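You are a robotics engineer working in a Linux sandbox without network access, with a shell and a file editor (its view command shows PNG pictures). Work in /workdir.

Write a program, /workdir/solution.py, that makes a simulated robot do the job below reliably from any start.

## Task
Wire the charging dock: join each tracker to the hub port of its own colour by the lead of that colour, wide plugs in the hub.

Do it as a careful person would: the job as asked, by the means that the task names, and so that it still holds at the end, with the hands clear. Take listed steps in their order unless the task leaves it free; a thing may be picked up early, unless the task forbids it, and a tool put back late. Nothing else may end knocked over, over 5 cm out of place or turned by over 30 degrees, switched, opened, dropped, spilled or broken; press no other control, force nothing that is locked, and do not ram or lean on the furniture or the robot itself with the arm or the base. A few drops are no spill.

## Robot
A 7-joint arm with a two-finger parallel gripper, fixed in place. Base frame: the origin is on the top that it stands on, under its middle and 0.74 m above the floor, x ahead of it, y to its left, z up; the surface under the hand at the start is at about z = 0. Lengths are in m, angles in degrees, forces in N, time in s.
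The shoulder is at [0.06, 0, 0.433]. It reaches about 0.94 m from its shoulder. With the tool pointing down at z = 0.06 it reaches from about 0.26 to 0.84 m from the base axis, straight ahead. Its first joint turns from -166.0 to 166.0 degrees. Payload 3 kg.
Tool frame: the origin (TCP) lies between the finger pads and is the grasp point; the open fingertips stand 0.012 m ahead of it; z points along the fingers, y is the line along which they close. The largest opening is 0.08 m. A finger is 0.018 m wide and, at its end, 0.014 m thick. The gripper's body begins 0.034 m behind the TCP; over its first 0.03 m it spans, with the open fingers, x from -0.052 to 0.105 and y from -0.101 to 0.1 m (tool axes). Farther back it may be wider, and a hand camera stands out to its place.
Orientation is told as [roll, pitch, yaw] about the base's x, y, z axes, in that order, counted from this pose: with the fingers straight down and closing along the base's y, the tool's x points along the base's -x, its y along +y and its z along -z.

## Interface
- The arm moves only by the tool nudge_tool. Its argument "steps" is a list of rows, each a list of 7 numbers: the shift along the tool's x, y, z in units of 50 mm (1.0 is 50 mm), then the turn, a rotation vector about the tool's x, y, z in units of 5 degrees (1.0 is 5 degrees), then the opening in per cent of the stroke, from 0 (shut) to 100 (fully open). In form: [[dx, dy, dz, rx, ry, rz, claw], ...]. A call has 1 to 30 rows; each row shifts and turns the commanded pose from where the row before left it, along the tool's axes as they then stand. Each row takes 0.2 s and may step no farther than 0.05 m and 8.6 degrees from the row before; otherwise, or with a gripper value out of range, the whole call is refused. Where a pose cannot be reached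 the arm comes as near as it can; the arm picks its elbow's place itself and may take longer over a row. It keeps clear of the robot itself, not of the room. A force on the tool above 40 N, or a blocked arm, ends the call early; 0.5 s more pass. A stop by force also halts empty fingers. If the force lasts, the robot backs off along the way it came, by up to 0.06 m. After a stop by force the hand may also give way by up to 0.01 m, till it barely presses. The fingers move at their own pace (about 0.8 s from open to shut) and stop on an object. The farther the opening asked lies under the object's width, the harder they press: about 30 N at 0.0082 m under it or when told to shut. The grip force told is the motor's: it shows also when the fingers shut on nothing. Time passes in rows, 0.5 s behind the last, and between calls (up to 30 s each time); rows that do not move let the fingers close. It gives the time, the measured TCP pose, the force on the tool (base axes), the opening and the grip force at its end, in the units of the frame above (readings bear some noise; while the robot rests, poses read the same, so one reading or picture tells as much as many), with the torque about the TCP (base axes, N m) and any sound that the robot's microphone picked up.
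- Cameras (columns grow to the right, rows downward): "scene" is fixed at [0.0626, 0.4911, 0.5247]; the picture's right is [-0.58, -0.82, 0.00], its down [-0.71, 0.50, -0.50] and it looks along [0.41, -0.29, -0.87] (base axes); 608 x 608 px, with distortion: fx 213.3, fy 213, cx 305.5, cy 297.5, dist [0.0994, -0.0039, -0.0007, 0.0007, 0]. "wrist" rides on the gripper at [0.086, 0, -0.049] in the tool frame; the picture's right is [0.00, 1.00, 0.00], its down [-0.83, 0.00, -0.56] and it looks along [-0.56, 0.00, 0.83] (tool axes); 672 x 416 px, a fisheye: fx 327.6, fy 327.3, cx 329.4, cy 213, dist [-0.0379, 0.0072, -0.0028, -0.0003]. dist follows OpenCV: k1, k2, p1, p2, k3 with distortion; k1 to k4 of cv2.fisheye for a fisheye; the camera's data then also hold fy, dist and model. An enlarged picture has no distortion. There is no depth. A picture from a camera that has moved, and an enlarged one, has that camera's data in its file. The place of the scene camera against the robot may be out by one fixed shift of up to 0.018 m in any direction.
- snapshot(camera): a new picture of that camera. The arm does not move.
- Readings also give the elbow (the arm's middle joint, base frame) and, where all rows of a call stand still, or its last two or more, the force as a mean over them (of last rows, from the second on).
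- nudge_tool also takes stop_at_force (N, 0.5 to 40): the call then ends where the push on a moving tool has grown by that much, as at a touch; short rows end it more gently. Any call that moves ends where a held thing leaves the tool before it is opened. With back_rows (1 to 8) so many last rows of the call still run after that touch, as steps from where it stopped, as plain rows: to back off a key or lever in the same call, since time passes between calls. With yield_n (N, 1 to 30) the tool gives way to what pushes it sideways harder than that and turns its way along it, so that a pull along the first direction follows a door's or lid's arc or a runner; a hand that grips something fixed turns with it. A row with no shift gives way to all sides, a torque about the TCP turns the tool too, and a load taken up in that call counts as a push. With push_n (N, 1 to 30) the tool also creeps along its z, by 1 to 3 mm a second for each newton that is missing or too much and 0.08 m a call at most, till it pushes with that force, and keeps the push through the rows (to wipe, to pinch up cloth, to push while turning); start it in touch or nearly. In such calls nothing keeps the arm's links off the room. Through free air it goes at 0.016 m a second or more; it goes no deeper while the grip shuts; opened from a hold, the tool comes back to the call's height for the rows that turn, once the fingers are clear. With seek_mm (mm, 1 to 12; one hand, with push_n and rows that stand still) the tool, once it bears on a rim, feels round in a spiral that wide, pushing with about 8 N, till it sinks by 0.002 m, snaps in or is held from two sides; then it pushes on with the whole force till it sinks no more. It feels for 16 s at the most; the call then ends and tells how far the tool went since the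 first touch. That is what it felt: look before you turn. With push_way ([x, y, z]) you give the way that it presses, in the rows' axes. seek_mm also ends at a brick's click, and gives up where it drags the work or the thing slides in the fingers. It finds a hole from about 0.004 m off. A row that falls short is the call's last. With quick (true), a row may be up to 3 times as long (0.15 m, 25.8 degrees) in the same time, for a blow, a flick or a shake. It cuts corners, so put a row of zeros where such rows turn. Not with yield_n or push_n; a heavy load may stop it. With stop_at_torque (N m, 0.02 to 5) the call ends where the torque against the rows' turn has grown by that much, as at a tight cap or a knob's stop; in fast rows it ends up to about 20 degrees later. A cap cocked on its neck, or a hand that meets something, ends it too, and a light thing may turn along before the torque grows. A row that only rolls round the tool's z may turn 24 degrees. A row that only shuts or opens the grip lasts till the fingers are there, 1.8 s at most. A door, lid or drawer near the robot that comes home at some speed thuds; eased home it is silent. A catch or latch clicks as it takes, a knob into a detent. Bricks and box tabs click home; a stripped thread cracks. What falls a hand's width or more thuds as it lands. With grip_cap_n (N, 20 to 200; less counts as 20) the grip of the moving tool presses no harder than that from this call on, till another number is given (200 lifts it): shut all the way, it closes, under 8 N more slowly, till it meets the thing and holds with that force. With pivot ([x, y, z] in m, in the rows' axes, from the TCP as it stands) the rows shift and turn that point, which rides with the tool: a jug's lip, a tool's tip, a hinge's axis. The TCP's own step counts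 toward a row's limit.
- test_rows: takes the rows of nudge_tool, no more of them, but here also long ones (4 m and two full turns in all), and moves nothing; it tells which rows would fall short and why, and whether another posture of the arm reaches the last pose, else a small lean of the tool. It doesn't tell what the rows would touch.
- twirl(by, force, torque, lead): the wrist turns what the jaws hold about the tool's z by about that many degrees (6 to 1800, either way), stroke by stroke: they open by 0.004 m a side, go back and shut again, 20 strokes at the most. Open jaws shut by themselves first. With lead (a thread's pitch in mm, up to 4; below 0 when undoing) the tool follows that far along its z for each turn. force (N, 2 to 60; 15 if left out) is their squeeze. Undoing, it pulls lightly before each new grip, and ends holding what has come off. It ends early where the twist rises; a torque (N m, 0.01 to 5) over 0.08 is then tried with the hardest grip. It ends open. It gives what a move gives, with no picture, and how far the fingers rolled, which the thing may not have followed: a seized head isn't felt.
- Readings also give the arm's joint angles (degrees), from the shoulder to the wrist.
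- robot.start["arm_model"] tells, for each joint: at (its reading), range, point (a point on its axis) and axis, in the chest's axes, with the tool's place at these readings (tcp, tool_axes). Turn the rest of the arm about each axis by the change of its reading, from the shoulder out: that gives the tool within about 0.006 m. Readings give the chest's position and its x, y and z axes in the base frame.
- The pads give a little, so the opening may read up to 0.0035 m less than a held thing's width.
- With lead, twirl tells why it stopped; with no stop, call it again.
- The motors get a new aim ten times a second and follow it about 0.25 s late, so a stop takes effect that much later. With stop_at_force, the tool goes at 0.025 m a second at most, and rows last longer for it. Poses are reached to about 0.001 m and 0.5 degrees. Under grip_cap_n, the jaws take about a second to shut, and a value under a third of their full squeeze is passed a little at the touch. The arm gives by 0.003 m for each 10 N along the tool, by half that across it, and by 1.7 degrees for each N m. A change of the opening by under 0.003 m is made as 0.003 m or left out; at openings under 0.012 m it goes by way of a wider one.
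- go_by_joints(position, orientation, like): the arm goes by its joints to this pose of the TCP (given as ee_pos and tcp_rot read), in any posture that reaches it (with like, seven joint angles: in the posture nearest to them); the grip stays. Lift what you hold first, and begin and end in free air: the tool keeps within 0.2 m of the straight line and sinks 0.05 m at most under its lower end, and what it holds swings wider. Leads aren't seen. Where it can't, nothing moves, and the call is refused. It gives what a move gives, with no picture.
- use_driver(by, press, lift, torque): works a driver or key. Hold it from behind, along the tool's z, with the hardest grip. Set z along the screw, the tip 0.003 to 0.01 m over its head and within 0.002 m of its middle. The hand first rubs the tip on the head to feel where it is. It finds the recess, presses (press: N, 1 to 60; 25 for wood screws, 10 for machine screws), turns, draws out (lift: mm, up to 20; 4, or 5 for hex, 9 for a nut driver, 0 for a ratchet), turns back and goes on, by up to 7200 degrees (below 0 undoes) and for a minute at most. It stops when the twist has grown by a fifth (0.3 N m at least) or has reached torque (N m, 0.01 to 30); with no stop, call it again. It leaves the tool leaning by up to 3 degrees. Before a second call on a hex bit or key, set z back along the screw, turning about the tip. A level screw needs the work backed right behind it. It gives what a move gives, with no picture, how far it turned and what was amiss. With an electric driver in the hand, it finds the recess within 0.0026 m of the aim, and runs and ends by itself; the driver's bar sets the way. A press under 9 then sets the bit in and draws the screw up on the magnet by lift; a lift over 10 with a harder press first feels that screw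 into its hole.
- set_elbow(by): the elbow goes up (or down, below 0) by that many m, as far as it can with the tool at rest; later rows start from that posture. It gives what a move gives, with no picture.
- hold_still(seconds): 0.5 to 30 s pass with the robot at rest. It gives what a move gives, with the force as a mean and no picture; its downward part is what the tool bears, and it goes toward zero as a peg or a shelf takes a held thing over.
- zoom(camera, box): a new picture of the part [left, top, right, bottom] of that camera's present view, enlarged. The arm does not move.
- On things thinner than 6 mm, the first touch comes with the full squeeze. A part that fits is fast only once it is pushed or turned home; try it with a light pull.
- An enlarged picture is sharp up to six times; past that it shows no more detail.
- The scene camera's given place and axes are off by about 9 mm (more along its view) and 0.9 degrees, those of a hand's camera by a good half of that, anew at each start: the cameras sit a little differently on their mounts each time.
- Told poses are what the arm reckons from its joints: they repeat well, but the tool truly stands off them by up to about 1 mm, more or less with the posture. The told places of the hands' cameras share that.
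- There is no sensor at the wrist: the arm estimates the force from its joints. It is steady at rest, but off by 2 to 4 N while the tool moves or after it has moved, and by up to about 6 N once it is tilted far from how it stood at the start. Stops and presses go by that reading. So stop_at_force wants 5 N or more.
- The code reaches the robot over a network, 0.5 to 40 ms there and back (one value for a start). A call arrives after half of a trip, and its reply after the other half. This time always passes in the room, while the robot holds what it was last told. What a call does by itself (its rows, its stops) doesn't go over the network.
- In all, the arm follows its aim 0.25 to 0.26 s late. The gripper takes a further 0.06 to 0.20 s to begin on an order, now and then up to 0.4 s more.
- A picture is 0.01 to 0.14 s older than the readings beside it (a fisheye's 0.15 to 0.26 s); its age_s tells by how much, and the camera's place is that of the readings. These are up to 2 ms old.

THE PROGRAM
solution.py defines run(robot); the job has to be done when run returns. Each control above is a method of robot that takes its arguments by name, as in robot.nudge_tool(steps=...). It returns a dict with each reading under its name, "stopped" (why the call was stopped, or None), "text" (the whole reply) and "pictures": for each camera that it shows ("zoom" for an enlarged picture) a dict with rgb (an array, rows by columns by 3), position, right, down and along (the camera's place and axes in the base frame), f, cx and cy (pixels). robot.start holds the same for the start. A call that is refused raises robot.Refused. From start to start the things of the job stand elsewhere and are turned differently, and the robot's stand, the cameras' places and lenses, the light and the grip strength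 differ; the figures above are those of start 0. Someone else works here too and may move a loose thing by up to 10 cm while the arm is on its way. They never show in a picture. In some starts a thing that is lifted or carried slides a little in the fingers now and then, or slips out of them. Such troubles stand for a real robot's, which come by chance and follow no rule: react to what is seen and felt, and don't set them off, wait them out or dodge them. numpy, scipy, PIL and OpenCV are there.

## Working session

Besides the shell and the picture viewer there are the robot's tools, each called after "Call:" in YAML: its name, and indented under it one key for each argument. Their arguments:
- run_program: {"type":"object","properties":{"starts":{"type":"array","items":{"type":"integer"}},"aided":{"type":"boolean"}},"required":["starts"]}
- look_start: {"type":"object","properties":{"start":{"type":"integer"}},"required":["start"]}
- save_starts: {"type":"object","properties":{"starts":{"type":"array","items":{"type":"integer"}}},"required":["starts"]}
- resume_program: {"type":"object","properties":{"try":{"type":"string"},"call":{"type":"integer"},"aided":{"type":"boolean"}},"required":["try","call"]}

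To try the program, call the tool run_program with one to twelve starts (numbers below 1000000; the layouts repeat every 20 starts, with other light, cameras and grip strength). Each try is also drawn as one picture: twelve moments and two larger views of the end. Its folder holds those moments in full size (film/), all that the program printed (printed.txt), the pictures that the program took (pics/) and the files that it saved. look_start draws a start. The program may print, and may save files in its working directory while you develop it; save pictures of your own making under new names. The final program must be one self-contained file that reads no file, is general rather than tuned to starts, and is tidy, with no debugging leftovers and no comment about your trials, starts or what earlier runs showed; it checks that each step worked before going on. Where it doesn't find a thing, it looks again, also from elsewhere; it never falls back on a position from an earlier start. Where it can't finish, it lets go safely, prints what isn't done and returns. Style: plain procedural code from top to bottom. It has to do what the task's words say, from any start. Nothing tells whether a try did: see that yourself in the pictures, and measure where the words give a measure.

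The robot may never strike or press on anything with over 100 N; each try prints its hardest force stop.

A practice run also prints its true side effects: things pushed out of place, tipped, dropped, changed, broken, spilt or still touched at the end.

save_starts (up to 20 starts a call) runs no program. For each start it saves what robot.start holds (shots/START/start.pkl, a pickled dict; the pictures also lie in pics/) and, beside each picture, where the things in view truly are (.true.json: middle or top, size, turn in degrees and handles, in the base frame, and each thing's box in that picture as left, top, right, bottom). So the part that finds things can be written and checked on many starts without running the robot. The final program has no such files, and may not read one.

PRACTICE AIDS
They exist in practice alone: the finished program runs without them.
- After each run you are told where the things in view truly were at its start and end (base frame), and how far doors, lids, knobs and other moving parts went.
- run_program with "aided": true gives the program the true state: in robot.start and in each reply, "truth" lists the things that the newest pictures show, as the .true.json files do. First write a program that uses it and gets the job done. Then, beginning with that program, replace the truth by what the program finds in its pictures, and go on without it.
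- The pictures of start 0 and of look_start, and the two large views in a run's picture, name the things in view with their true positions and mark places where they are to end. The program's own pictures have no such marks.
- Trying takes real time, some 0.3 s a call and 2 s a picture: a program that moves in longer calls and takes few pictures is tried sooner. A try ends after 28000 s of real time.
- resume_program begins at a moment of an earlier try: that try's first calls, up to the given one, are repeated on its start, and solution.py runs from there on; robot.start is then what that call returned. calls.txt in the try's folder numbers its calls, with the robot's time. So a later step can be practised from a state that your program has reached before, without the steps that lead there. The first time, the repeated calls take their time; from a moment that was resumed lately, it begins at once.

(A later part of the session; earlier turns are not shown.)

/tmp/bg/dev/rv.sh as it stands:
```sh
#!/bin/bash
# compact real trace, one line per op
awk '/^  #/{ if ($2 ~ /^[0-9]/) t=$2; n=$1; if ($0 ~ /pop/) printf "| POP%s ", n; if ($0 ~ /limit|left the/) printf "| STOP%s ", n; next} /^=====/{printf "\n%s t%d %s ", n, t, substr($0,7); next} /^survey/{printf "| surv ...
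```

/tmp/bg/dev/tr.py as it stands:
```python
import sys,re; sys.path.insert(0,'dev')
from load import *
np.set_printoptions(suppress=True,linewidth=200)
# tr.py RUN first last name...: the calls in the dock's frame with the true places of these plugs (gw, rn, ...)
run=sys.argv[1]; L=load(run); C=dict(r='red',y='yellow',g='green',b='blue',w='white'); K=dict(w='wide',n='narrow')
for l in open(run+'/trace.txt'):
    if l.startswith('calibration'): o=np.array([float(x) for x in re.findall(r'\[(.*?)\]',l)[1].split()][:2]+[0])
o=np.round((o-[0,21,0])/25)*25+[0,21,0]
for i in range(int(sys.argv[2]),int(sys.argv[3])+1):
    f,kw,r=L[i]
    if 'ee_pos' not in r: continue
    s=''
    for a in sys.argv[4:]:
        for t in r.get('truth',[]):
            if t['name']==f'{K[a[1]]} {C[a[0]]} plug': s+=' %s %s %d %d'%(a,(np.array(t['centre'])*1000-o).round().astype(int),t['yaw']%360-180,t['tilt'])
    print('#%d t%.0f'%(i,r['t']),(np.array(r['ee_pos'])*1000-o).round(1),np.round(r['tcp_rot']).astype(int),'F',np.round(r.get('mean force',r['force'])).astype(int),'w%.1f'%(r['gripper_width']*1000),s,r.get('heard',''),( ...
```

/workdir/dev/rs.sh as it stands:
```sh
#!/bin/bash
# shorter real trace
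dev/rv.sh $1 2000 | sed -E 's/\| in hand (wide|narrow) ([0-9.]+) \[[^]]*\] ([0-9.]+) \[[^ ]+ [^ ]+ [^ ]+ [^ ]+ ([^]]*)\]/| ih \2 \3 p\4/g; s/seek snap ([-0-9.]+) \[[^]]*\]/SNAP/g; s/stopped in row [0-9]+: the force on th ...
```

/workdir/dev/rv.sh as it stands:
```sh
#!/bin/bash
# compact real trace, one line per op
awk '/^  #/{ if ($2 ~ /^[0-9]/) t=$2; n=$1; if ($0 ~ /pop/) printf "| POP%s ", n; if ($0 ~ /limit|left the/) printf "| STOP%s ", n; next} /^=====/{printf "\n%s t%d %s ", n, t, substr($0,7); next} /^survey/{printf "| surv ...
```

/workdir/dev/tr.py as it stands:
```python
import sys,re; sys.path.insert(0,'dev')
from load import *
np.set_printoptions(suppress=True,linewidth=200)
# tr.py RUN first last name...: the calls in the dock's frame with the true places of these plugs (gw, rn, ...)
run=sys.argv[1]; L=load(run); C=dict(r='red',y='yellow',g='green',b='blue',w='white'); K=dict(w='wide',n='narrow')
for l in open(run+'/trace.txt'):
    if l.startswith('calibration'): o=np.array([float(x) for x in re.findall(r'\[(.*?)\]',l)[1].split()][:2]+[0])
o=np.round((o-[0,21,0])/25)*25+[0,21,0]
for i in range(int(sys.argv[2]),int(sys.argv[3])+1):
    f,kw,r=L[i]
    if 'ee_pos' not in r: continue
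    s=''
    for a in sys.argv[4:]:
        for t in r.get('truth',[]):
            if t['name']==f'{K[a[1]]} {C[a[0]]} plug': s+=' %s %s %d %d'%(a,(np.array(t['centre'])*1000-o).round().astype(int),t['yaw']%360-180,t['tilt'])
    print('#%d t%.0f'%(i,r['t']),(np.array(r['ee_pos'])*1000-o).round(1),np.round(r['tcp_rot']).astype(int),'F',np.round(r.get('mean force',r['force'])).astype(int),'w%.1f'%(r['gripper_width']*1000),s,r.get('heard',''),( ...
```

View /tmp/m.png

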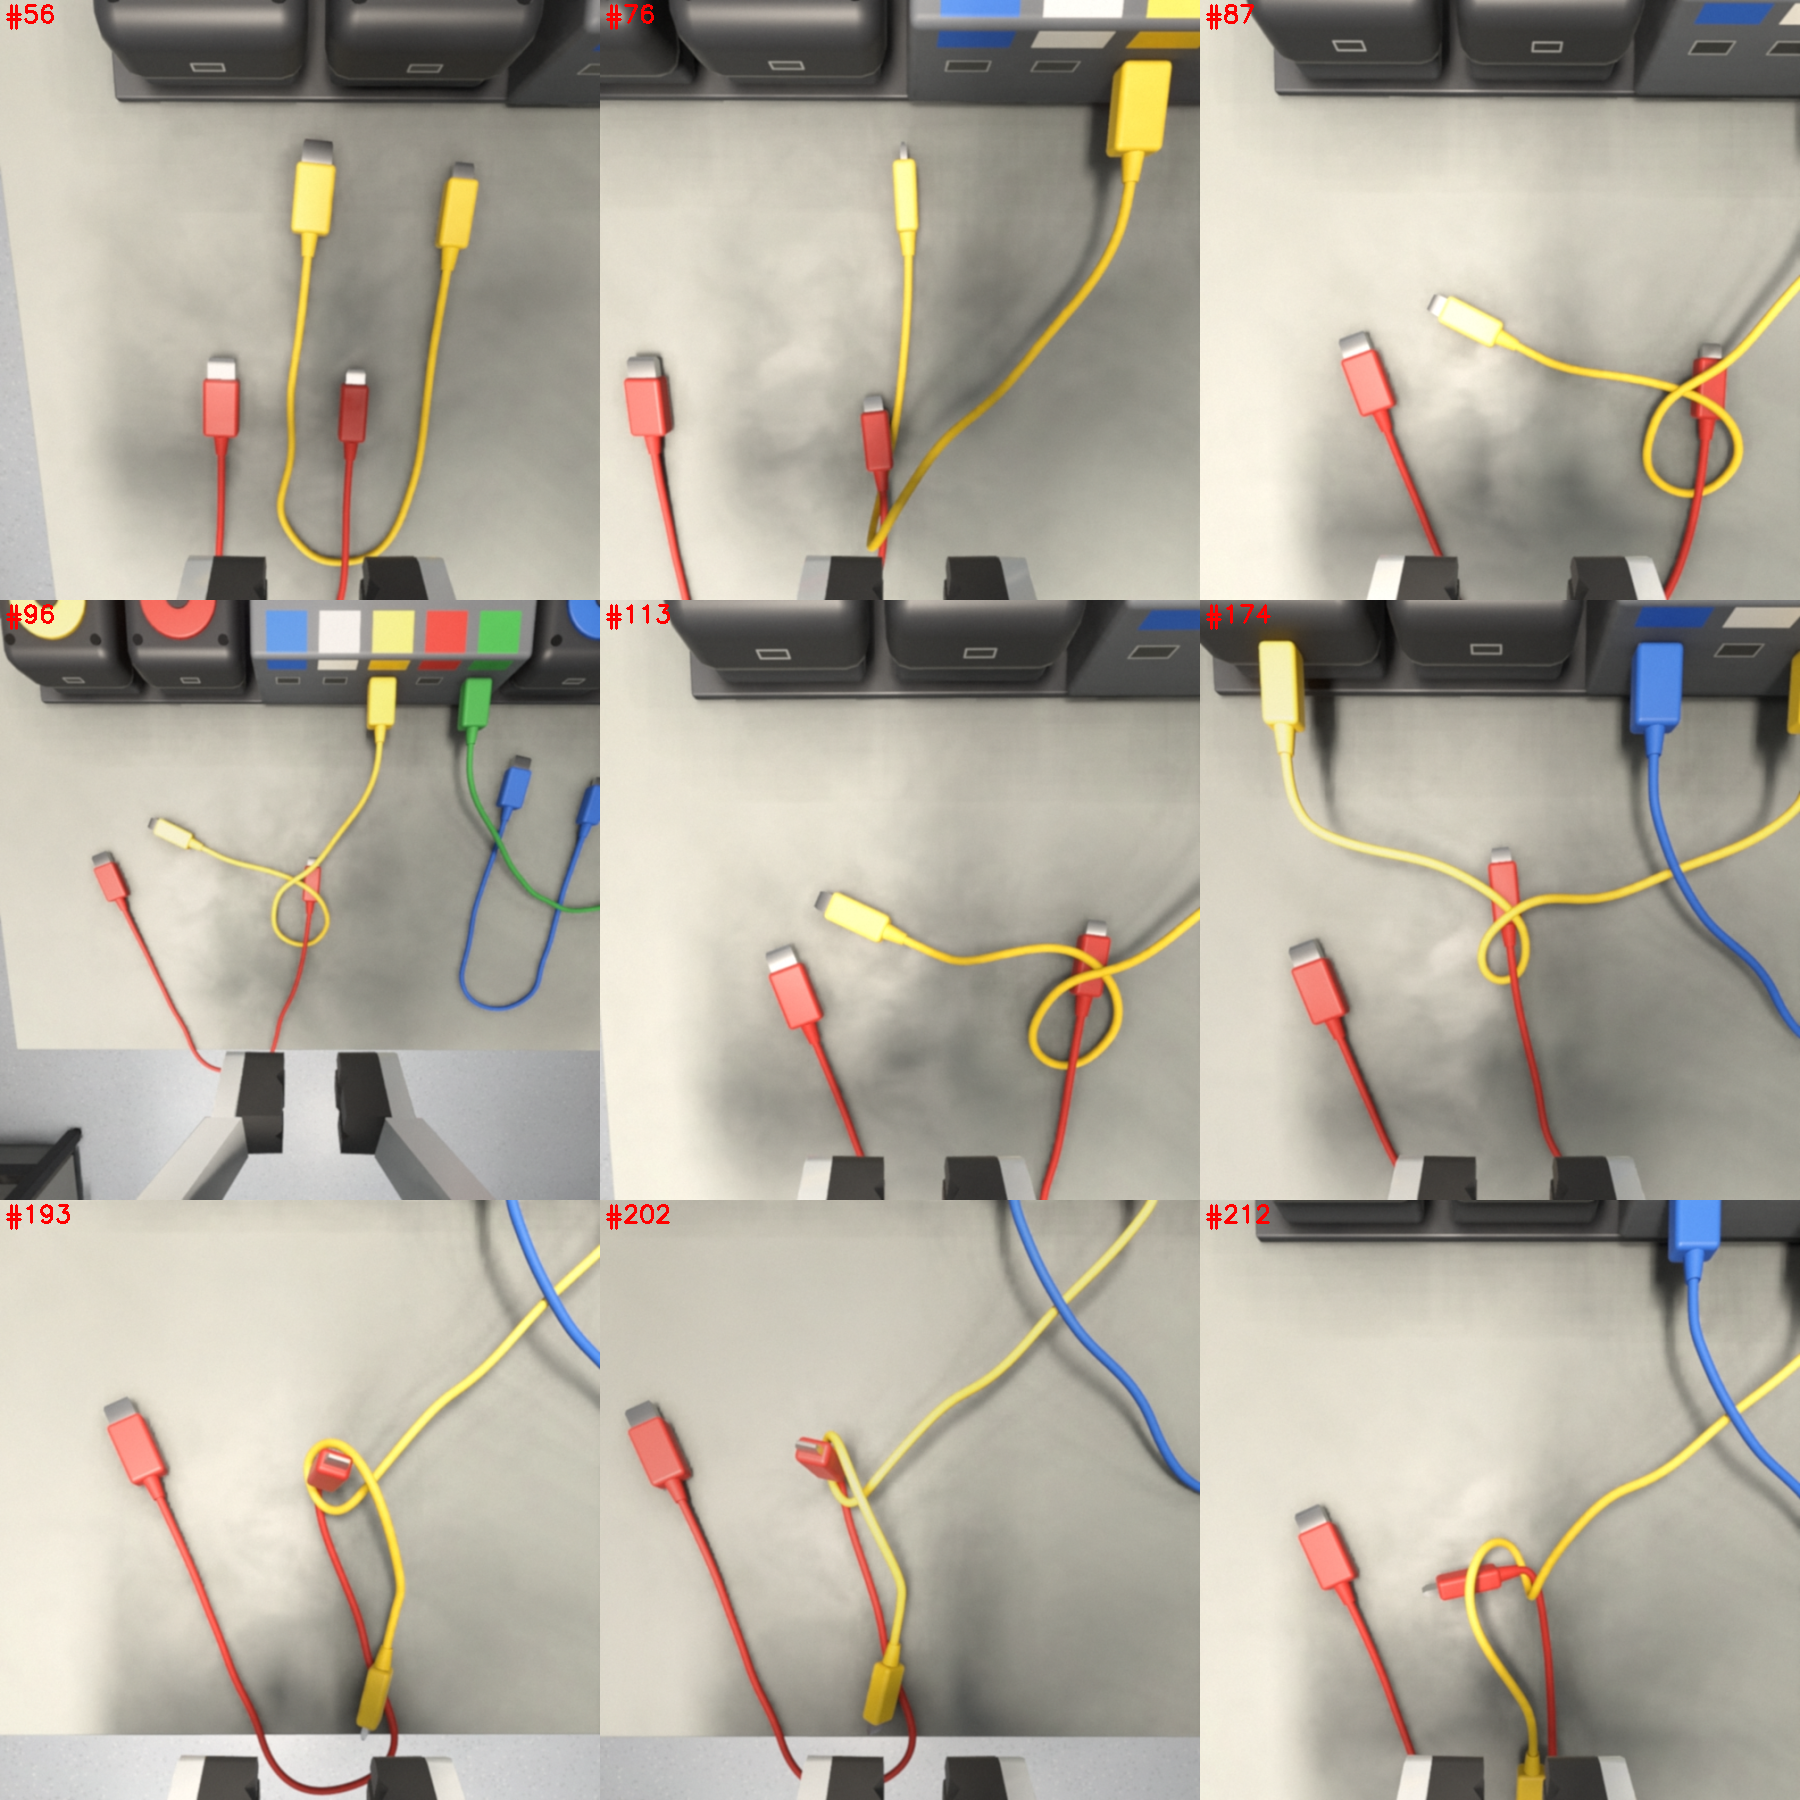

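```bash
cd /workdir && for s in 109 118 117 100; do echo == $s; dev/rs.sh runs/022_start$s 900 | sed -E 's/\| press (True|False) (True|False) [0-9.]+ \[[^]]*\]/P\1/g; s/\| arch [0-9.]+ \[[^]]*\]//; s/\| s [0-9.]+ [-0-9.]+ [-0-9.]+ //g; s/\| ih [0-9.]+ [0-9.]+ /ih /g' | cut -c1-210; done
```

```text
== 109

#24 t29 green narrow 0.97 [-49.1 92.2] 8 -0.4 | grip body at 0 tilt 25 open 18 out [-3. 20.] price 1.31 ih p-32.5 PFalse | short 2.2 PTrue 
#46 t63 green wide 0.97 [-50.2 178.8] 77 0.35 | grip body at 0 tilt 25 open 22 price 0.05 ih p21.1 PFalse | short 9.8 ih p17.2 | SNAP 
#65 t96 yellow narrow 0.85 [55.2 100.] -11 -0.37 | grip body at 0 tilt 14 open 18 price 0.00 ih p-22. PFalse | short 2.6 PTrue 
#85 t124 yellow wide 0.9 [108.2 91.5] -57 0.32 | grip body at 0 tilt 14 roll 4 open 22 price 0.12 ih p-94.7 | SNAP | survey 
#106 t162 blue wide 0.82 [-70.1 24.6] 8 0.17 | grip cord at -84 tilt 7 turn 4 open 12 out [-8. 59.] price 4.63  | put down [-20. 120.] 17 
#121 t186 blue wide 0.95 [-42.5 116.8] 1 0.41 | grip body at 0 tilt 14 open 22 price 0.00 ih p-3. PTrue 
#137 t210 blue narrow 0.73 [-109.8 115.5] -18 True -0.26 | grip any at -24 tilt 7 open 12 out [12. 36.] price 3.43 | take failed 1.1 0.0 
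#145 t222 blue narrow 0.85 [-108.7 113.3] -65 -0.28 | grip body at -3 tilt 25 turn 10 open 22 run-in 24 out [30. 14.] price 2.33 | take failed 0.4 0.0114 | STOP#154 
#155 t242 blue narrow 0.74 [-86.2 116.5] -64 -0.35 | grip body at -2 tilt 35 turn 10 open 22 run-in 34 price 3.74 | take failed inf 
#160 t249 blue narrow 0.88 [-86.8 117.5] -64 -0.37 | grip cord at -20 tilt 7 open 12 out [54. 27.] price 3.69  | STOP#165 | put down [-20. 100.] 0 
#175 t275 blue narrow 0.93 [-39.2 103.5] -38 -0.35 | grip body at 0 tilt 25 turn 10 open 22 price 0.35 | STOP#178 ih p-41.9 PTrue 
#191 t299 red narrow 0.9 [159.1 94.5] -6 -0.33 | grip body at 0 tilt 14 turn -10 open 22 out [2. 16.] price 0.12 ih p-1.7 PFalse | short 3.4 ih p22.9 | SNAP 
#211 t333 red wide 0.94 [215.6 84.1] 25 0.31 | grip collar at -23 tilt 7 open 12 run-in -2 price 0.50 ih p143.6 | SNAP 
#227 t371 white wide 0.92 [-240.9 69.] 34 0.28 | grip collar at -24 tilt 7 turn 8 roll -3 open 15 run-in -2 out [-12. 17.] price 0.87 ih p-67.7 ih p80.3 PTrue 
#247 t404 white narrow 0.86 [-217.9 76.4] -57 -0.49 | grip cord at -140 tilt 7 turn -18 open 12 price 5.77  | put down [-155. 60.] -52 
#263 t428 white narrow 0.76 [-164.4 137.2] -71 -0.42 | grip body at -3 tilt 25 open 18 run-in 33 out [31. 11.] price 2.57 | take failed 3.1 
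#269 t440 white narrow 0.77 [-163.9 137.2] -70 -0.38 | grip body at -2 tilt 35 open 18 run-in 34 out [29. 10.] price 3.82 | take failed 1.9 0.0068 
#278 t457 white narrow 0.76 [-165.3 135.6] -68 -0.31 | grip cord at -72 tilt 7 turn -4 open 12 out [56. 21.] price 4.51  | put down [-140. 80.] -52 
#295 t485 white narrow 0.74 [-144.6 148.5] -70 -0.37 | grip body at -2 tilt 35 open 18 run-in 33 out [30. 11.] price 2.91 | take failed 3.3 0.0 
#304 t501 white narrow 0.74 [-144.8 152.1] -72 -0.3 | grip body at 0 tilt 14 open 18 out [29. 10.] price 3.59 ih p-93.3 PTrue 
#332 t542 green narrow 0.44 [-65.9 39.6] 12 True 0.0 
#334 t545 green narrow 0.0 [-273.2 16.] -42 0.0 | grip cord at -72 tilt 20 turn -4 open 12 out [44. 41.] price 4.71  | POP#341 | put down [-260. 60.] -52 
#357 t582 green narrow 0.96 [-229.3 43.7] -15 -0.36 | grip body at 1 tilt 35 open 18 price 0.61 ih p10.6 PFalse | short 2.2 PTrue | All five leads are plugged in. 

== 118

#22 t28 green narrow 0.97 [-63. 86.1] 23 -0.55 | grip body at 0 tilt 25 open 18 price 0.05 ih p-0.5 PFalse | short 3.2 PTrue 
#41 t55 green wide 0.95 [-26.9 105.6] 67 0.26 | grip body at 0 tilt 14 open 22 price 0.00 ih p-27.4 PFalse | short 1.3 
#58 t82 green wide proud | press False 0.0051 [-0.9, -3.0, 1.0] 
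#70 t97 green wide proud | press False 0.0054 [-1.8, -0.4, 0.5] 
#82 t112 green wide proud | POP#88 ih p-2.7 PTrue 
#103 t140 yellow wide 0.96 [125.3 36.6] -28 0.44 | grip body at 0 tilt 25 turn 10 open 26 price 0.17 ih p9.7 PFalse | short 3.5 PTrue 
#123 t170 yellow narrow 0.77 [59.9 65.8] -13 True -0.28 | grip any at 0 tilt 7 open 15 price 3.07 | put down [100. 100.] 17 
#134 t186 yellow narrow 0.78 [99.9 99.8] 49 True -0.32 | grip rolling at -1 tilt 2 roll -16 open 13 price 0.50 ih p-37.4 | press True 0.0116 [1.1, 16.7, -2.0] | short 4.7 ih p-4.3 | seek -2.1 [0.0002, -0.004, 0
#161 t233 red wide 0.98 [128.6 160.8] 3 0.45 | grip collar at -23 tilt 7 open 12 run-in -2 out [-1. 14.] price 0.50 ih p-9.9 ih p146.3 PTrue 
#179 t261 red narrow 0.95 [47.6 134.7] 110 -0.5 | grip body at 0 tilt 14 open 18 price 0.00 ih p2.5 PFalse | short 1.4 PFalse 
#198 t291 red narrow proud | press False 0.0051 [-0.5, -0.9, 0.3] 
#210 t306 red narrow proud | press False 0.0054 [-0.2, 0.0, -0.4] 
#222 t320 red narrow proud | POP#228 ih p18.9 PTrue 
#245 t349 blue wide 0.92 [-122.7 109.] 2 0.49 | grip body at -3 tilt 14 open 22 run-in 24 price 1.37 ih p-2.8 PTrue 
#264 t377 blue narrow 0.95 [-201.9 72.9] -63 -0.44 | grip body at -5 tilt 14 turn -10 roll 8 open 22 price 3.12 ih p-19.3 PTrue 
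#279 t401 white wide 0.88 [-227. 104.5] -6 0.29 | grip collar at -23 tilt 7 open 12 run-in -2 out [1. 10.] price 0.50 ih p-210.7 ih p-208.9 PTrue 
#299 t431 white narrow 0.87 [-208.8 120.1] -71 -0.38 | grip body at -3 tilt 14 turn 10 open 22 run-in 33 price 1.27 ih p-110.5 PFalse | short 0.9 PFalse 
#318 t460 white narrow proud | press False 0.0054 [-0.2, -1.0, 0.8] 
#330 t475 white narrow proud | press False 0.0051 [-1.5, -3.9, -0.4] 
#342 t490 white narrow proud | POP#348 ih p28.8 PTrue 
#367 t524 green narrow proud | press False 0.0049 [0.1, 0.2, -1.0] | All five leads are plugged in. 

== 117

#22 t29 green narrow 0.97 [-59.1 33.] 10 -0.49 | grip body at 0 tilt 25 open 18 price 0.05 ih p-2.9 PTrue 
#39 t55 green wide 0.99 [-32.1 48.8] 54 0.31 | grip body at 0 tilt 14 roll -11 open 22 price 0.33 ih p-103.6 | seek 5.2 [-0.0002, -0.0052, -0.0001] PTrue 
#55 t95 yellow narrow 0.86 [60.3 119.] -10 -0.39 | grip body at 0 tilt 14 open 18 price 0.00 ih p-65.4 PTrue 
#71 t118 yellow wide 0.91 [142.5 78.1] -18 0.4 | grip body at 0 tilt 14 turn -10 open 26 price 0.12 ih p-118.4 | SNAP 
#86 t146 blue wide 0.98 [-107.2 59.4] 0 0.45 | grip body at 0 tilt 14 open 22 price 0.00 ih p1.3 PFalse | short 4.5 PTrue 
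#108 t179 blue narrow 0.95 [-166.6 17.9] -36 -0.48 | grip body at -5 tilt 14 turn 10 roll 8 open 22 out [0. 3.] price 0.66 ih p-21.3 PFalse | short 3.8 ih p7.6 | SNAP 
#128 t210 red narrow 0.7 [174.2 71.7] 65 True -0.15 | grip rolling at -1 tilt 2 roll -16 open 13 out [-27. 12.] price 4.80 | STOP#133 | take failed 3.0 0.0 
#137 t227 red narrow 0.94 [173.8 62.7] 64 -0.34 | grip cord at -100 tilt 7 turn -18 open 12 out [-50. 34.] price 4.87  | put down [130. 120.] -17 
#154 t257 red narrow 0.94 [160.8 112.9] -7 -0.48 | grip collar at -23 tilt 7 open 12 run-in -2 price 0.57 ih p-218. ih p-9.1 PTrue 
#170 t279 red wide 0.96 [192.7 78.8] 24 0.34 | grip collar at -23 tilt 7 open 12 run-in -2 price 0.50 ih p1.6 PTrue 
#187 t304 white wide 0.86 [-239.1 45.2] -19 0.48 | grip cord at -96 tilt 7 open 12 out [21. 56.] price 4.81  | put down [-185. 80.] 17 
#206 t333 white narrow 0.78 [-309.9 129.8] 23 True -0.15 | grip any at 0 tilt 7 open 15 price 3.68 | take failed 3.2 0.0 
#216 t352 white narrow 0.76 [-285.4 86.2] 28 True -0.12 | grip any at 0 tilt 7 open 15 price 3.30 | take failed 8.6 
#222 t363 white wide 0.0 [-266.1 89.6] 109 0.0 | grip cord at -52 tilt 7 turn -22 open 12 out [-58. -16.] price 4.13  | put down [-185. 80.] 17 
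#239 t394 white wide 0.99 [-209.7 86.2] -23 0.35 | grip cord at -44 tilt 7 turn 45 open 12 out [10. 59.] price 4.26  | STOP#244 | put down [-155. 100.] 17 
#256 t422 white wide 0.8 [-135.3 124.3] 85 0.36 | grip collar at -23 tilt 7 open 12 run-in -2 out [-17. 1.] price 2.17 ih p-49.6 ih p-144.1 PTrue 
#276 t454 white narrow 0.92 [-226.7 104.2] -62 -0.38 | grip body at 0 tilt 25 open 18 price 4.69 ih p-187.8 PTrue | All five leads are plugged in. 

== 100

#22 t27 green narrow 0.95 [-69.6 64.6] 15 -0.48 | grip body at 0 tilt 25 open 18 price 0.05 ih p-29.1 PFalse | short 3.6 ih p31.2 | seek 1.7 [-0.0011, -0.0023, 0.0004] PFalse | short 2.2 PTrue 
#47 t68 green wide 0.95 [-34.1 74.2] 60 0.49 | grip body at 0 tilt 14 roll -8 open 22 price 0.24 ih p-47.6 PFalse | short 6.7 ih p-44.5 | SNAP 
#66 t104 yellow wide 0.94 [142.2 23.7] -27 0.35 | grip body at 0 tilt 14 roll 8 open 22 out [0. 1.] price 0.24 ih p-41. PFalse | short 6.3 ih p-44. | seek 2.7 [-0.0005, -0.0068, -0.0004] PFalse | short 3.2 PTru
#92 t146 yellow narrow 0.88 [70.2 50.7] 51 -0.35 | grip body at 0 tilt 14 roll -11 open 18 price 0.33 ih p-44.9 PFalse | short 3.5 ih p-29.8 | SNAP 
#112 t178 blue wide 0.98 [-133.5 107.8] -7 0.33 | grip body at 0 tilt 25 open 22 price 0.05 ih p-38.1 PFalse | short 4.7 PTrue 
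#134 t211 blue narrow 0.95 [-215. 85.] -53 -0.47 | grip cord at -60 tilt 7 turn -13 open 12 out [51. 31.] price 4.27  | put down [-125. 60.] -52 
#151 t239 blue narrow 0.89 [-146.3 136.4] -124 -0.31 | grip body at 0 tilt 25 open 18 price 0.05 ih p-178.6 | SNAP 
#165 t268 red narrow 0.95 [187.2 115.5] -22 -0.49 | grip body at 0 tilt 14 open 18 price 0.00 ih p-51.9 PTrue 
#180 t287 red wide 0.94 [240.2 86.3] 35 0.32 | grip collar at -23 tilt 7 open 12 run-in -2 price 0.50 ih p-8.3 PTrue 
#198 t314 white wide 0.71 [-235.5 54.9] 5 0.23 | grip cord at -16 tilt 7 open 12 out [-5. 60.] price 3.61  | put down [-215. 145.] 0 
#213 t337 white wide 0.8 [-201. 142.2] 26 0.27 | grip collar at -23 tilt 7 open 12 run-in -2 price 0.50 ih p26.8 ih p56.4 PTrue 
#242 t377 white narrow 0.6 [13.3 41.7] 173 -0.29 
#248 t385 white narrow 0.59 [-19.1 17.1] -3 True -0.17 
#254 t391 white narrow 0.55 [13.2 43.] 173 True -0.15 
#256 t394 white narrow 0.0 [15.5 145.6] -162 0.0 
#258 t397 white narrow 0.92 [-147. 81.5] -45 -0.3 | grip body at 0 tilt 25 open 18 price 0.35 ih p-125.2 PFalse | short 3.8 ih p-51.6 | SNAP | All five leads are plugged in. 
```

```bash
cd /workdir && python3 dev/tr.py runs/022_start118 50 70 gw | cut -c1-200;  python3 dev/tr.py runs/022_start118 188 200 rn | cut -c1-200; python3 dev/tr.py runs/022_start118 308 320 wn | cut -c1-200; grep -n "#5[0-3] " runs/022_start118/trace.txt | cut -c1-400; cat dev/load.py; cat dev/ins2.py
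```

```text
#50 t72 [-58.1  17.8  42.2] [ 0 18 90] F [-2  1 -1] w15.1  gw [-58  15  33] 0 94 snap 
#51 t73 [-57.3  18.5  42.3] [ 0 18 90] F [-1  0 -1] w18.9  gw [-58  15  33] 0 94  
#52 t75 [-57.5  44.3  38.2] [ 0  5 90] F [-1 -1  0] w3.5  gw [-58  15  33] -1 94  
#53 t76 [-57.5  44.   38. ] [ 0  5 90] F [-1 -1  0] w11.6  gw [-58  15  33] -1 93  
#54 t78 [-57.   45.5  90.2] [ 0  5 90] F [-1  0 -3] w11.6  gw [-58  15  33] -1 93  
#55 t79 [-57.5 120.2 131.7] [ 0 22 90] F [ 0 -2 -1] w11.6  gw [-58  15  33] -1 93  
#57 t82 [-57.3 120.  131.7] [ 0 22 90] F [ 0 -2 -1] w11.6  gw [-58  15  33] -1 93  
#59 t85 [-57.   39.2  62.7] [ 0  5 88] F [-1 -2  1] w14.6  gw [-58  15  33] -1 93  
#60 t87 [-57.   40.2  38.6] [ 0  5 88] F [ 0 -1  1] w14.6  gw [-58  15  33] -1 93  
#61 t87 [-56.9  38.9  39.1] [ 0  5 88] F [0 0 0] w14.6  gw [-58  15  33] -1 93  
#62 t88 [-56.6  38.8  38.7] [ 0  5 88] F [ 0 -1  0] w5.1  gw [-57  15  33] -2 93  
#63 t89 [-57.2  38.8  38.7] [ 0  5 90] F [-1  0  0] w5.1  gw [-58  15  33] -2 93  
#64 t91 [-57.9  37.2  39.3] [ 0  7 90] F [-1 -3  1] w5.1  gw [-58  14  34] 0 92  row 6: the force on the tool changed by as much a
#65 t93 [-57.   38.   39.4] [ 0  7 90] F [ 0 -1  0] w12.2  gw [-58  14  34] 0 92  
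#66 t94 [-57.4  39.5  88.9] [ 0  7 90] F [ 0 -1 -1] w12.2  gw [-58  14  34] 0 92  
#67 t96 [-57.3 120.9 130.7] [ 0 22 90] F [ 0 -2  0] w12.2  gw [-58  14  34] 0 92  
#69 t98 [-56.4 120.  132. ] [ 0 22 90] F [ 0 -2 -1] w12.2  gw [-58  14  34] 0 92  
#188 t279 [118.   17.8  41.5] [ 0 18 89] F [0 1 0] w11.3  rn [118  16  33] 0 94 snap 
#189 t280 [118.2  18.3  41.3] [ 0 18 89] F [ 0  0 -1] w15.4  rn [118  16  33] 0 94  
#190 t283 [118.7  41.8  37.4] [ 0  5 90] F [ 0 -2  1] w4.6  rn [118  16  33] -1 94  
#191 t285 [117.7  40.   39.8] [ 0  6 90] F [ 1 31  1] w4.6  rn [118  15  34] 0 90  
#192 t286 [117.7  40.   39.7] [ 0  6 90] F [ 0 -1  1] w4.6  rn [118  15  34] 0 90  
#193 t286 [117.7  40.   39.6] [ 0  6 90] F [ 0 -1  1] w12.4  rn [118  15  34] 0 90  
#194 t288 [118.1  41.6  89.1] [ 0  6 90] F [-1 -1  0] w12.4  rn [118  15  34] 0 90  
#195 t289 [118.3 119.4 132. ] [ 0 22 90] F [-1 -1  0] w12.4  rn [118  15  34] 0 90  
#197 t291 [118.5 119.2 131.9] [ 0 22 90] F [-1 -1  1] w12.4  rn [118  15  34] 0 90  
#199 t294 [118.6  39.3  62.7] [ 0  5 90] F [-1 -1  2] w15.4  rn [118  15  34] 0 90  
#200 t296 [118.   39.   37.7] [ 0  5 90] F [-1 -1  2] w15.4  rn [118  15  34] 0 90  
#308 t447 [-189.7   21.8   43. ] [ 0 18 90] F [-1 10 -1] w11.6  wn [-190   17   33] 0 93  
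#309 t448 [-189.6   21.1   42.9] [ 0 18 90] F [0 0 0] w11.6  wn [-190   16   33] 0 93 snap 
#310 t449 [-189.1   22.    42.8] [ 0 18 90] F [ 0 -2  0] w15.4  wn [-190   16   33] 0 93  
#311 t451 [-189.3   41.8   38. ] [ 0  5 90] F [ 0 -2  1] w4.6  wn [-190   16   33] -1 93  
#312 t453 [-189.7   40.2   39.1] [ 0  6 90] F [-1 -3  1] w4.6  wn [-190   15   34] 0 91  row 6: the force on the tool changed by as much a
#313 t454 [-189.1   41.    37.7] [ 0  7 90] F [-1 -3  1] w11.6  wn [-190   15   33] -1 92  
#314 t456 [-189.2   44.    88. ] [ 0  7 90] F [ 0 -3  0] w11.6  wn [-190   15   33] -1 92  
#315 t458 [-188.3  120.4  130.7] [ 0 22 90] F [ 0 -2 -1] w11.6  wn [-190   15   33] -1 92  
#317 t460 [-189.2  119.7  130.8] [ 0 22 90] F [ 0 -2 -1] w11.6  wn [-190   15   33] -1 92  
#319 t463 [-187.9   39.5   62.5] [ 0  5 89] F [ 0 -2  1] w15.4  wn [-190   15   33] -1 92  
#320 t464 [-188.7   39.2   37.7] [ 0  5 89] F [ 1 -1  3] w15.4  wn [-190   15   33] -1 92  
67:  #50 71.8 [0.3169, 0.2888, 0.0422] [0.0, 18.0, 90.0] F [-1.7, 0.9, -0.7] w 0.0151 39.4 [40, 36, 6, 139, -43, 24, -3] snap 
69:  #51 73.3 [0.3177, 0.2895, 0.0423] [0.1, 18.1, 89.9] F [-0.8, 0.3, -0.8] w 0.0189 0.0 [40, 36, 6, 139, -42, 25, -3]  
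70:  #52 75.4 [0.3175, 0.3153, 0.0382] [0.0, 5.0, 90.0] F [-1.0, -0.2, -0.3] w 0.0035 39.1 [40, 38, 4, 140, -48, 8, 0]  
71:  #53 76.5 [0.3175, 0.315, 0.038] [0.0, 5.0, 90.0] F [-1.2, -1.9, 0.2] w 0.0116 0.0 [40, 38, 4, 140, -48, 8, 0]  
import pickle, glob, cv2, numpy as np
def load(run):
    L=[]; f=open(run+'/log.pkl','rb')
    while True:
        try: L.append(pickle.load(f))
        except EOFError: break
    files=sorted(x for x in glob.glob(run+'/pics/*.png') if not x.split('/')[-1].startswith('000'))
    k=0
    for n,kw,r in L[1:]:
        for c,p in r.get('pictures',{}).items():
            if k<len(files): p['file']=files[k]
            k+=1
    return L
def pics(L):
    out=[]
    for n,kw,r in L[1:]:
        for c,p in r.get('pictures',{}).items():
            if 'file' in p: out.append(p)
    return out
def rgb(p):
    return dict(p,rgb=cv2.imread(p['file'])[:,:,::-1].copy())
def src(*names):
    return ''.join(open('src/'+n).read() for n in names)
import sys,re; sys.path.insert(0,'dev')
from load import *
U={'wide':dict(green=-58,red=-29,yellow=0,white=29,blue=58),'narrow':dict(green=-262,white=-190,blue=-118,red=118,yellow=190)}
TP=dict(wide=22.5,narrow=20); rows=[]
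for run in sys.argv[1:]:
    L=load(run); n=0; names={}; name=None
    for l in open(run+'/trace.txt'):
        m=re.match(r'\s+#(\d+)',l)
        if m: n=int(m[1]); names[n]=name
        if l.startswith('====='): w=l.split(); name=(w[2],w[1])
        if l.startswith('calibration'): o=np.array([float(x) for x in re.findall(r'\[(.*?)\]',l)[1].split()][:2]+[0])
    o=np.round((o-[0,21,0])/25)*25+[0,21,0]
    for n,(f,kw,r) in enumerate(L):
        if 'seek_mm' in kw:
            k,c=names[n]; p=o+[U[k][c],0,34]; b=L[n-1][2]
            T=[[t for t in q.get('truth',[]) if t['name']==f'{k} {c} plug'] for q in (b,r)]
            if not all(T): continue
            s=''
            for t in (T[0][0],T[1][0]):
                ce=np.array(t['centre'])*1000-p; pit=t['tilt']-90; yaw=(t['yaw']+90)%180-90
                tip=ce+TP[k]*np.array([np.sin(np.radians(yaw)),-1,np.sin(np.radians(pit))]); s+=' | tip %5.1f %5.1f %5.1f pitch %3d yaw %3d'%(*tip,pit,yaw)
            rows.append((r['t']-b['t'],'%s #%3d %s%s %s dt %4.1f %s'%(run[5:8]+'_'+run.split('start')[1],n,c[0],k[0],'body  ' if b['gripper_width']>.009 else 'collar',r['t']-b['t'],'snap' if 'snap' in str(r.get('heard')) else '    ')+s+' '+str(np.round(np.array(r.get('the tool went since the first touch',[0,0,0]))*1000,1))+' '+(r['stopped'] or '')[17:42]))
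for _,s in sorted(rows): print(s)
```

```bash
cd /workdir && sed -e "s/if 'seek_mm' in kw:/if kw.get('stop_at_force')==34 and L[n-1][2].get('truth') and 'seek_mm' not in L[n-1][1]:/" -e "s/rows.append((r\['t'\]-b\['t'\],/rows.append(((b['gripper_width']>.009,k,round(tip[1]),'snap' not in str(r.get('heard'))),/" -e "s/+' '+str(np.round(np.array(r.get('the tool went since the first touch',\[0,0,0\]))\*1000,1))+/+' F'+str(np.round(r['force']))+/" -e "s/            s=''/            s=''\n            if T[0][0]['centre'][1]*1000-p[1]<20: continue/" dev/ins2.py > dev/ins3.py; python3 dev/ins3.py runs/022_* | cut -c1-170
```

```text
022_107 #215 wn collar dt  1.8 snap | tip   0.0   0.0   0.1 pitch   6 yaw   0 | tip   0.0  -5.0  -0.3 pitch   2 yaw   0 F[-3. 28.  2.] 
022_115 #174 rn collar dt  1.9 snap | tip  -1.0   4.0   1.0 pitch   3 yaw   0 | tip   0.0  -5.0   0.0 pitch   0 yaw   0 F[-0. 20.  0.] 
022_117 #163 rn collar dt  1.9 snap | tip  -0.3   4.0  -0.3 pitch   2 yaw  -1 | tip   0.0  -5.0   0.0 pitch   0 yaw   0 F[-1. 24.  1.] 
022_118 #232 rn collar dt  1.9 snap | tip   0.0   4.0   0.0 pitch   3 yaw   0 | tip   0.0  -5.0   0.0 pitch   0 yaw   0 F[ 1. 23. -0.] 
022_118 #352 wn collar dt  1.9 snap | tip  -1.0   3.0  -0.3 pitch   2 yaw   0 | tip   0.0  -5.0   0.0 pitch   0 yaw   0 F[-1. 28. -2.] 
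022_100 #191 rw collar dt  2.1 snap | tip   0.0   2.5   0.8 pitch   2 yaw   0 | tip   0.0  -9.5   0.0 pitch   0 yaw   0 F[-1. 28. -0.] 
022_100 #223 ww collar dt  2.1 snap | tip   0.0   3.5  -0.2 pitch   2 yaw   0 | tip   0.0  -9.5   0.0 pitch   0 yaw   0 F[-1. 27.  0.] 
022_102 #126 yw collar dt  2.1 snap | tip  -1.0   1.5  -0.2 pitch   2 yaw   0 | tip   0.0  -9.5   0.0 pitch   0 yaw   0 F[ 1. 28. -3.] 
022_102 #299 ww collar dt  2.1 snap | tip  -1.0   1.5  -0.2 pitch   2 yaw   0 | tip   0.0  -9.5   0.0 pitch   0 yaw   0 F[ 1. 26. -1.] 
022_107 #176 rw collar dt  2.1 snap | tip   0.0   2.5   0.2 pitch   3 yaw   0 | tip   0.0  -9.5   0.0 pitch   0 yaw   0 F[-3. 25. -1.] 
022_107 #194 ww collar dt  2.2 snap | tip   0.0   1.5   0.8 pitch   2 yaw   0 | tip   0.0  -9.5   0.0 pitch   0 yaw   0 F[-1. 26. -3.] 
022_109 #238 ww collar dt  2.1 snap | tip  -1.4   2.5   0.4 pitch   1 yaw  -1 | tip   0.0  -9.5   0.0 pitch   0 yaw   0 F[ 0. 30. -0.] 
022_114 #270 rw collar dt  2.1 snap | tip   0.0   1.5   0.8 pitch   2 yaw   0 | tip   0.0  -9.5  -0.4 pitch  -1 yaw   0 F[ 1. 28. -4.] 
022_114 #287 ww collar dt  2.1 snap | tip   0.0  -0.5   0.4 pitch   1 yaw   0 | tip   0.0  -9.5   0.0 pitch   0 yaw   0 F[ 0. 32. -3.] 
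022_115 #191 rw collar dt  2.1 snap | tip  -1.0   2.5  -0.2 pitch   2 yaw   0 | tip   0.0  -9.5   0.0 pitch   0 yaw   0 F[ 0. 25. -1.] 
022_116 #208 rw collar dt  2.1 snap | tip   0.0   0.5   1.8 pitch   2 yaw   0 | tip   0.0  -9.5   0.0 pitch   0 yaw   0 F[-3. 26. -1.] 
022_116 #226 ww collar dt  2.1 snap | tip  -1.0   1.5   0.2 pitch   3 yaw   0 | tip   0.0  -9.5   0.0 pitch   0 yaw   0 F[-0. 26. -2.] 
022_118 # 92 gw collar dt  2.1 snap | tip  -1.0   1.5   1.2 pitch   3 yaw   0 | tip   0.0  -9.5   0.0 pitch   0 yaw   0 F[ 0. 27. -3.] 
022_118 #290 ww collar dt  2.1 snap | tip  -0.4   1.5   0.8 pitch   2 yaw  -1 | tip   0.0  -9.5   0.0 pitch   0 yaw   0 F[ 0. 27. -1.] 
022_115 # 51 gw collar dt  1.7 snap | tip  -0.2  -2.5   0.0 pitch   0 yaw   2 | tip   0.0  -8.5  -0.4 pitch  -1 yaw   0 F[-0. 24.  0.] 
022_117 #180 rw collar dt  2.2 snap | tip   0.0   1.5   0.8 pitch   2 yaw   0 | tip  -0.4  -8.5   0.0 pitch   0 yaw  -1 F[-1. 26. -1.] 
022_117 #267 ww collar dt  2.2 snap | tip   0.0   2.5  -0.2 pitch   2 yaw   0 | tip   0.0  -8.5  -0.2 pitch   2 yaw   0 F[-1. 23.  4.] 
022_118 #172 rw collar dt  2.1 snap | tip   0.0   1.5   0.2 pitch   3 yaw   0 | tip   0.0  -8.5   0.8 pitch   2 yaw   0 F[-0. 26. -2.] 
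022_115 #219 ww collar dt  1.4      | tip  -1.6   2.5   0.2 pitch   3 yaw   1 | tip  -0.2  -3.5   0.4 pitch   6 yaw   2 F[-1. -0.  0.]  the held thing left the 
022_100 #173 rn body   dt  1.6 snap | tip   0.0   4.0   0.7 pitch   2 yaw   0 | tip   0.0  -5.0   0.4 pitch   4 yaw   0 F[-0. 12.  2.] 
022_109 #184 bn body   dt  1.5 snap | tip  -1.0   4.0  -0.3 pitch   2 yaw   0 | tip   0.0  -5.0   0.4 pitch   4 yaw   0 F[-1. 13. -8.] 
022_109 #313 wn body   dt  1.3 snap | tip   1.3   3.0  -0.3 pitch  -1 yaw   1 | tip   0.3  -5.0   0.0 pitch   0 yaw   1 F[-2. 13. 10.] 
022_115 # 30 gn body   dt  1.5 snap | tip   0.0   4.0   1.0 pitch   3 yaw   0 | tip   0.0  -5.0   0.4 pitch   4 yaw   0 F[0. 7. 1.] 
022_116 #191 rn body   dt  1.5 snap | tip  -1.0   3.0  -1.3 pitch   2 yaw   0 | tip   0.0  -5.0   0.4 pitch   4 yaw   0 F[-4. 10.  0.] 
022_117 # 30 gn body   dt  1.5 snap | tip   0.0   3.0   0.7 pitch   2 yaw   0 | tip   0.0  -5.0   0.4 pitch   4 yaw   0 F[-1. 13. -1.] 
022_117 # 64 yn body   dt  1.4 snap | tip   0.0   3.0  -1.3 pitch   2 yaw   0 | tip   0.0  -5.0   0.4 pitch   4 yaw   0 F[-0. 11. -1.] 
022_117 #284 wn body   dt  1.6 snap | tip   0.0   3.0   0.3 pitch   1 yaw   0 | tip   0.0  -5.0  -0.3 pitch   2 yaw   0 F[-0. 11.  0.] 
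022_102 # 30 gn body   dt  1.7 snap | tip   0.0   4.0  -0.3 pitch   2 yaw   0 | tip   0.0  -4.0   0.4 pitch   4 yaw   0 F[ 0. 10.  0.] 
022_115 #249 wn body   dt  1.3 snap | tip   0.0   3.0   0.7 pitch   2 yaw   0 | tip   0.0  -4.0  -0.3 pitch   2 yaw   0 F[-1.  7.  0.] 
022_118 #272 bn body   dt  1.3 snap | tip   0.0   3.0   0.7 pitch   2 yaw   0 | tip   0.0  -4.0  -0.3 pitch   2 yaw   0 F[ 0. 10. -0.] 
022_107 # 30 gn body   dt  1.3      | tip   0.0   5.0  -0.3 pitch   2 yaw   0 | tip   0.0  -3.0   0.4 pitch   4 yaw   0 F[ 1.  8. -0.] 
022_118 #187 rn body   dt  1.4      | tip   0.0   3.0   0.7 pitch   2 yaw   0 | tip   0.0  -3.0   0.4 pitch   4 yaw   0 F[ 1. 11. -2.] 
022_118 #308 wn body   dt  1.3      | tip   0.0   4.0   0.7 pitch   2 yaw   0 | tip   0.0  -3.0   0.0 pitch   3 yaw   0 F[-1. 10. -1.] 
022_102 #317 wn body   dt  1.4      | tip   0.0   3.0   1.7 pitch   5 yaw   0 | tip   0.0  -2.0   0.0 pitch   3 yaw   0 F[ 2. 14. -6.] 
022_107 #141 bn body   dt  1.5      | tip  -1.0   4.0  -0.7 pitch   1 yaw   0 | tip   0.0  -2.0  -0.3 pitch   2 yaw   0 F[-1. 13. -2.] 
022_109 # 33 gn body   dt  1.6      | tip   0.0   4.0  -0.3 pitch   2 yaw   0 | tip   0.0  -2.0   0.0 pitch   3 yaw   0 F[ 3. 19. -5.] 
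022_109 # 74 yn body   dt  1.5      | tip   0.0   4.0   0.4 pitch   4 yaw   0 | tip   0.0  -2.0   0.1 pitch   6 yaw   0 F[ 3. 16. -2.] 
022_109 #200 rn body   dt  1.3      | tip   0.0   3.0  -0.3 pitch   2 yaw   0 | tip   0.0  -2.0   0.0 pitch   3 yaw   0 F[-0. 17. -2.] 
022_109 #365 gn body   dt  1.5      | tip   0.0   5.0  -0.3 pitch   2 yaw   0 | tip   0.0  -2.0   0.4 pitch   4 yaw   0 F[ 4. 15. -4.] 
022_114 # 30 gn body   dt  1.3      | tip   0.0   4.0   0.7 pitch   2 yaw   0 | tip   0.0  -2.0   0.0 pitch   3 yaw   0 F[ 2. 14. -4.] 
022_114 #319 wn body   dt  1.6      | tip   0.3   2.0   0.0 pitch   0 yaw   1 | tip   0.3  -2.0   0.0 pitch   0 yaw   1 F[-2. 17. -2.] 
022_114 #424 rn body   dt  1.3      | tip   0.0   6.0  -1.3 pitch   5 yaw   0 | tip   0.0  -2.0   0.4 pitch   7 yaw   0 F[ 1.  9. -0.] 
022_115 #153 bn body   dt  1.5      | tip  -1.0   4.0  -0.3 pitch   2 yaw   0 | tip   0.3  -2.0   0.0 pitch   3 yaw   1 F[ 2. 13. -2.] 
022_116 # 31 gn body   dt  1.3      | tip   0.0   4.0   0.7 pitch   2 yaw   0 | tip   0.0  -2.0   0.0 pitch   3 yaw   0 F[-3. 13. -5.] 
022_116 #172 bn body   dt  1.5      | tip   0.0   4.0  -0.3 pitch   2 yaw   0 | tip   0.0  -2.0   0.0 pitch   3 yaw   0 F[-4. 16. -6.] 
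022_116 #278 wn body   dt  1.5      | tip  -1.0   1.0  -0.1 pitch  -6 yaw   0 | tip   0.0  -2.0   0.2 pitch  -8 yaw   0 F[-3. 22. -2.] 
022_118 # 30 gn body   dt  1.3      | tip   0.0   4.0  -0.3 pitch   2 yaw   0 | tip   0.0  -2.0   0.0 pitch   3 yaw   0 F[-1. 12. -2.] 
022_100 # 30 gn body   dt  1.5      | tip   1.0   4.0  -0.3 pitch   2 yaw   0 | tip   0.0  -1.0   0.0 pitch   3 yaw   0 F[ 0. 16. -4.] 
022_100 #101 yn body   dt  1.7      | tip   1.0   5.0  -0.3 pitch   2 yaw   0 | tip   0.7  -1.0   0.3 pitch   1 yaw  -1 F[ 2. 16.  1.] 
022_100 #266 wn body   dt  1.3      | tip   0.0   4.0   0.7 pitch   2 yaw   0 | tip   0.0  -1.0   0.0 pitch   3 yaw   0 F[-1. 17. -1.] 
022_114 #163 bn body   dt  1.3      | tip  -1.0   3.0   0.7 pitch   2 yaw   0 | tip   0.0  -1.0  -0.3 pitch   2 yaw   0 F[-0. 17. -3.] 
022_115 # 97 yn body   dt  1.3      | tip  -0.7   4.0   0.7 pitch   2 yaw   1 | tip   0.0  -1.0   0.3 pitch   1 yaw   0 F[ 2. 13. -3.] 
022_116 # 87 yn body   dt  1.5      | tip   0.3   3.0   0.7 pitch   2 yaw   1 | tip   0.3  -1.0   0.3 pitch   1 yaw   1 F[-1. 15. -3.] 
022_117 #117 bn body   dt  1.4      | tip  -0.3   3.0   1.0 pitch   3 yaw  -1 | tip   0.0  -1.0   0.3 pitch   1 yaw   0 F[-2. 17. -2.] 
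022_118 #144 yn body   dt  1.3      | tip  -1.0   2.0  -0.3 pitch   2 yaw   0 | tip   0.0  -1.0   0.4 pitch   4 yaw   0 F[ 1. 17. -2.] 
022_107 #211 wn body   dt  1.4      | tip   0.0  10.0  -0.3 pitch   2 yaw   0 | tip   0.0   0.0  -0.3 pitch   5 yaw   0 F[-2.  4. -7.] 
022_102 #105 rn body   dt  1.3      | tip   0.0   5.0  -3.3 pitch   2 yaw   0 | tip   0.0   1.0  -3.0 pitch   3 yaw   0 F[ 0. 17. -4.] 
022_102 #277 bn body   dt  1.3      | tip   0.3   5.0  -3.3 pitch   2 yaw   1 | tip   0.0   1.0  -3.3 pitch   2 yaw   0 F[ 1. 20. -4.] 
022_107 # 71 yn body   dt  1.3      | tip   0.0   4.0   1.4 pitch   4 yaw   0 | tip   0.0   1.0   1.7 pitch   5 yaw   0 F[ 2. 17. -4.] 
022_102 #260 bw body   dt  1.5 snap | tip  -1.0   1.5  -0.2 pitch   2 yaw   0 | tip   0.0  -8.5   0.6 pitch   4 yaw   0 F[ 0. 10. -1.] 
022_109 #130 bw body   dt  1.6 snap | tip   0.0   2.5   0.8 pitch   2 yaw   0 | tip   0.0  -8.5   0.6 pitch   4 yaw   0 F[ 0. 14. -4.] 
022_114 # 49 gw body   dt  1.5 snap | tip  -1.0   0.5   0.8 pitch   2 yaw   0 | tip   0.0  -8.5   0.2 pitch   3 yaw   0 F[ 1. 13. -6.] 
022_118 #255 bw body   dt  1.6 snap | tip   0.0   1.5   0.8 pitch   2 yaw   0 | tip   0.0  -7.5   0.6 pitch   4 yaw   0 F[-1. 11. -2.] 
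022_118 # 49 gw body   dt  1.5      | tip  -1.0   2.5  -0.2 pitch   2 yaw   0 | tip   0.0  -7.5   0.6 pitch   4 yaw   0 F[-1. 12. -2.] 
022_107 # 51 gw body   dt  1.6      | tip  -1.0   2.5   0.6 pitch   4 yaw   0 | tip   0.0  -6.5   0.6 pitch   4 yaw   0 F[-2. 15. -2.] 
022_114 # 65 yw body   dt  1.5      | tip   0.0   1.5   0.8 pitch   2 yaw   0 | tip   0.0  -6.5   0.6 pitch   4 yaw   0 F[ 1. 16. -4.] 
022_115 # 67 yw body   dt  1.5      | tip  -1.0   2.5  -0.2 pitch   2 yaw   0 | tip   0.0  -6.5   0.6 pitch   4 yaw   0 F[ 0. 11. -0.] 
022_115 #117 bw body   dt  1.5      | tip  -1.0   1.5   0.8 pitch   2 yaw   0 | tip   0.0  -5.5   0.2 pitch   3 yaw   0 F[-1. 16. -3.] 
022_116 # 67 yw body   dt  1.5      | tip  -1.0   1.5   0.8 pitch   2 yaw   0 | tip   0.0  -5.5   0.6 pitch   4 yaw   0 F[-2. 16. -2.] 
022_118 #112 yw body   dt  1.7      | tip  -1.0   3.5  -0.8 pitch   3 yaw   0 | tip   0.4  -5.5   0.6 pitch   4 yaw   1 F[-0. 15. -4.] 
022_100 #121 bw body   dt  1.5      | tip   0.0   2.5   0.8 pitch   2 yaw   0 | tip   0.0  -4.5   0.6 pitch   4 yaw   0 F[ 0. 19. -5.] 
022_107 # 91 yw body   dt  1.5      | tip   0.0   1.5   0.8 pitch   2 yaw   0 | tip   0.4  -4.5   0.2 pitch   3 yaw   1 F[-3. 15. -4.] 
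022_114 #142 bw body   dt  1.6      | tip   0.0   1.5   0.8 pitch   2 yaw   0 | tip   0.4  -4.5   0.2 pitch   3 yaw   1 F[ 0. 17. -4.] 
022_117 # 95 bw body   dt  1.5      | tip   0.0   1.5  -0.2 pitch   2 yaw   0 | tip   0.0  -4.5   0.6 pitch   4 yaw   0 F[-1. 18. -3.] 
022_100 # 55 gw body   dt  1.5      | tip   0.0   1.5   0.2 pitch   3 yaw   0 | tip  -0.4  -2.5   0.4 pitch   1 yaw  -1 F[-2. 24. -0.] 
022_100 # 76 yw body   dt  1.5      | tip   0.0   1.5   0.2 pitch   3 yaw   0 | tip   0.4  -2.5   0.4 pitch   1 yaw   1 F[-1. 22. -3.] 
022_102 # 45 gw body   dt  1.5      | tip  -0.6   0.5   0.8 pitch   2 yaw   1 | tip   0.0  -2.5   0.4 pitch   1 yaw   0 F[-1. 22. -2.] 
022_115 # 47 gw body   dt  1.4      | tip   0.4   2.5   0.2 pitch   3 yaw   1 | tip   0.0  -2.5   0.0 pitch   0 yaw   0 F[-1. 20.  0.] 
022_109 # 54 gw body   dt  1.5      | tip   0.0   1.5   4.0 pitch   5 yaw   0 | tip  -1.0  -0.5   4.0 pitch   5 yaw   0 F[-1. 33. -6.] 
```

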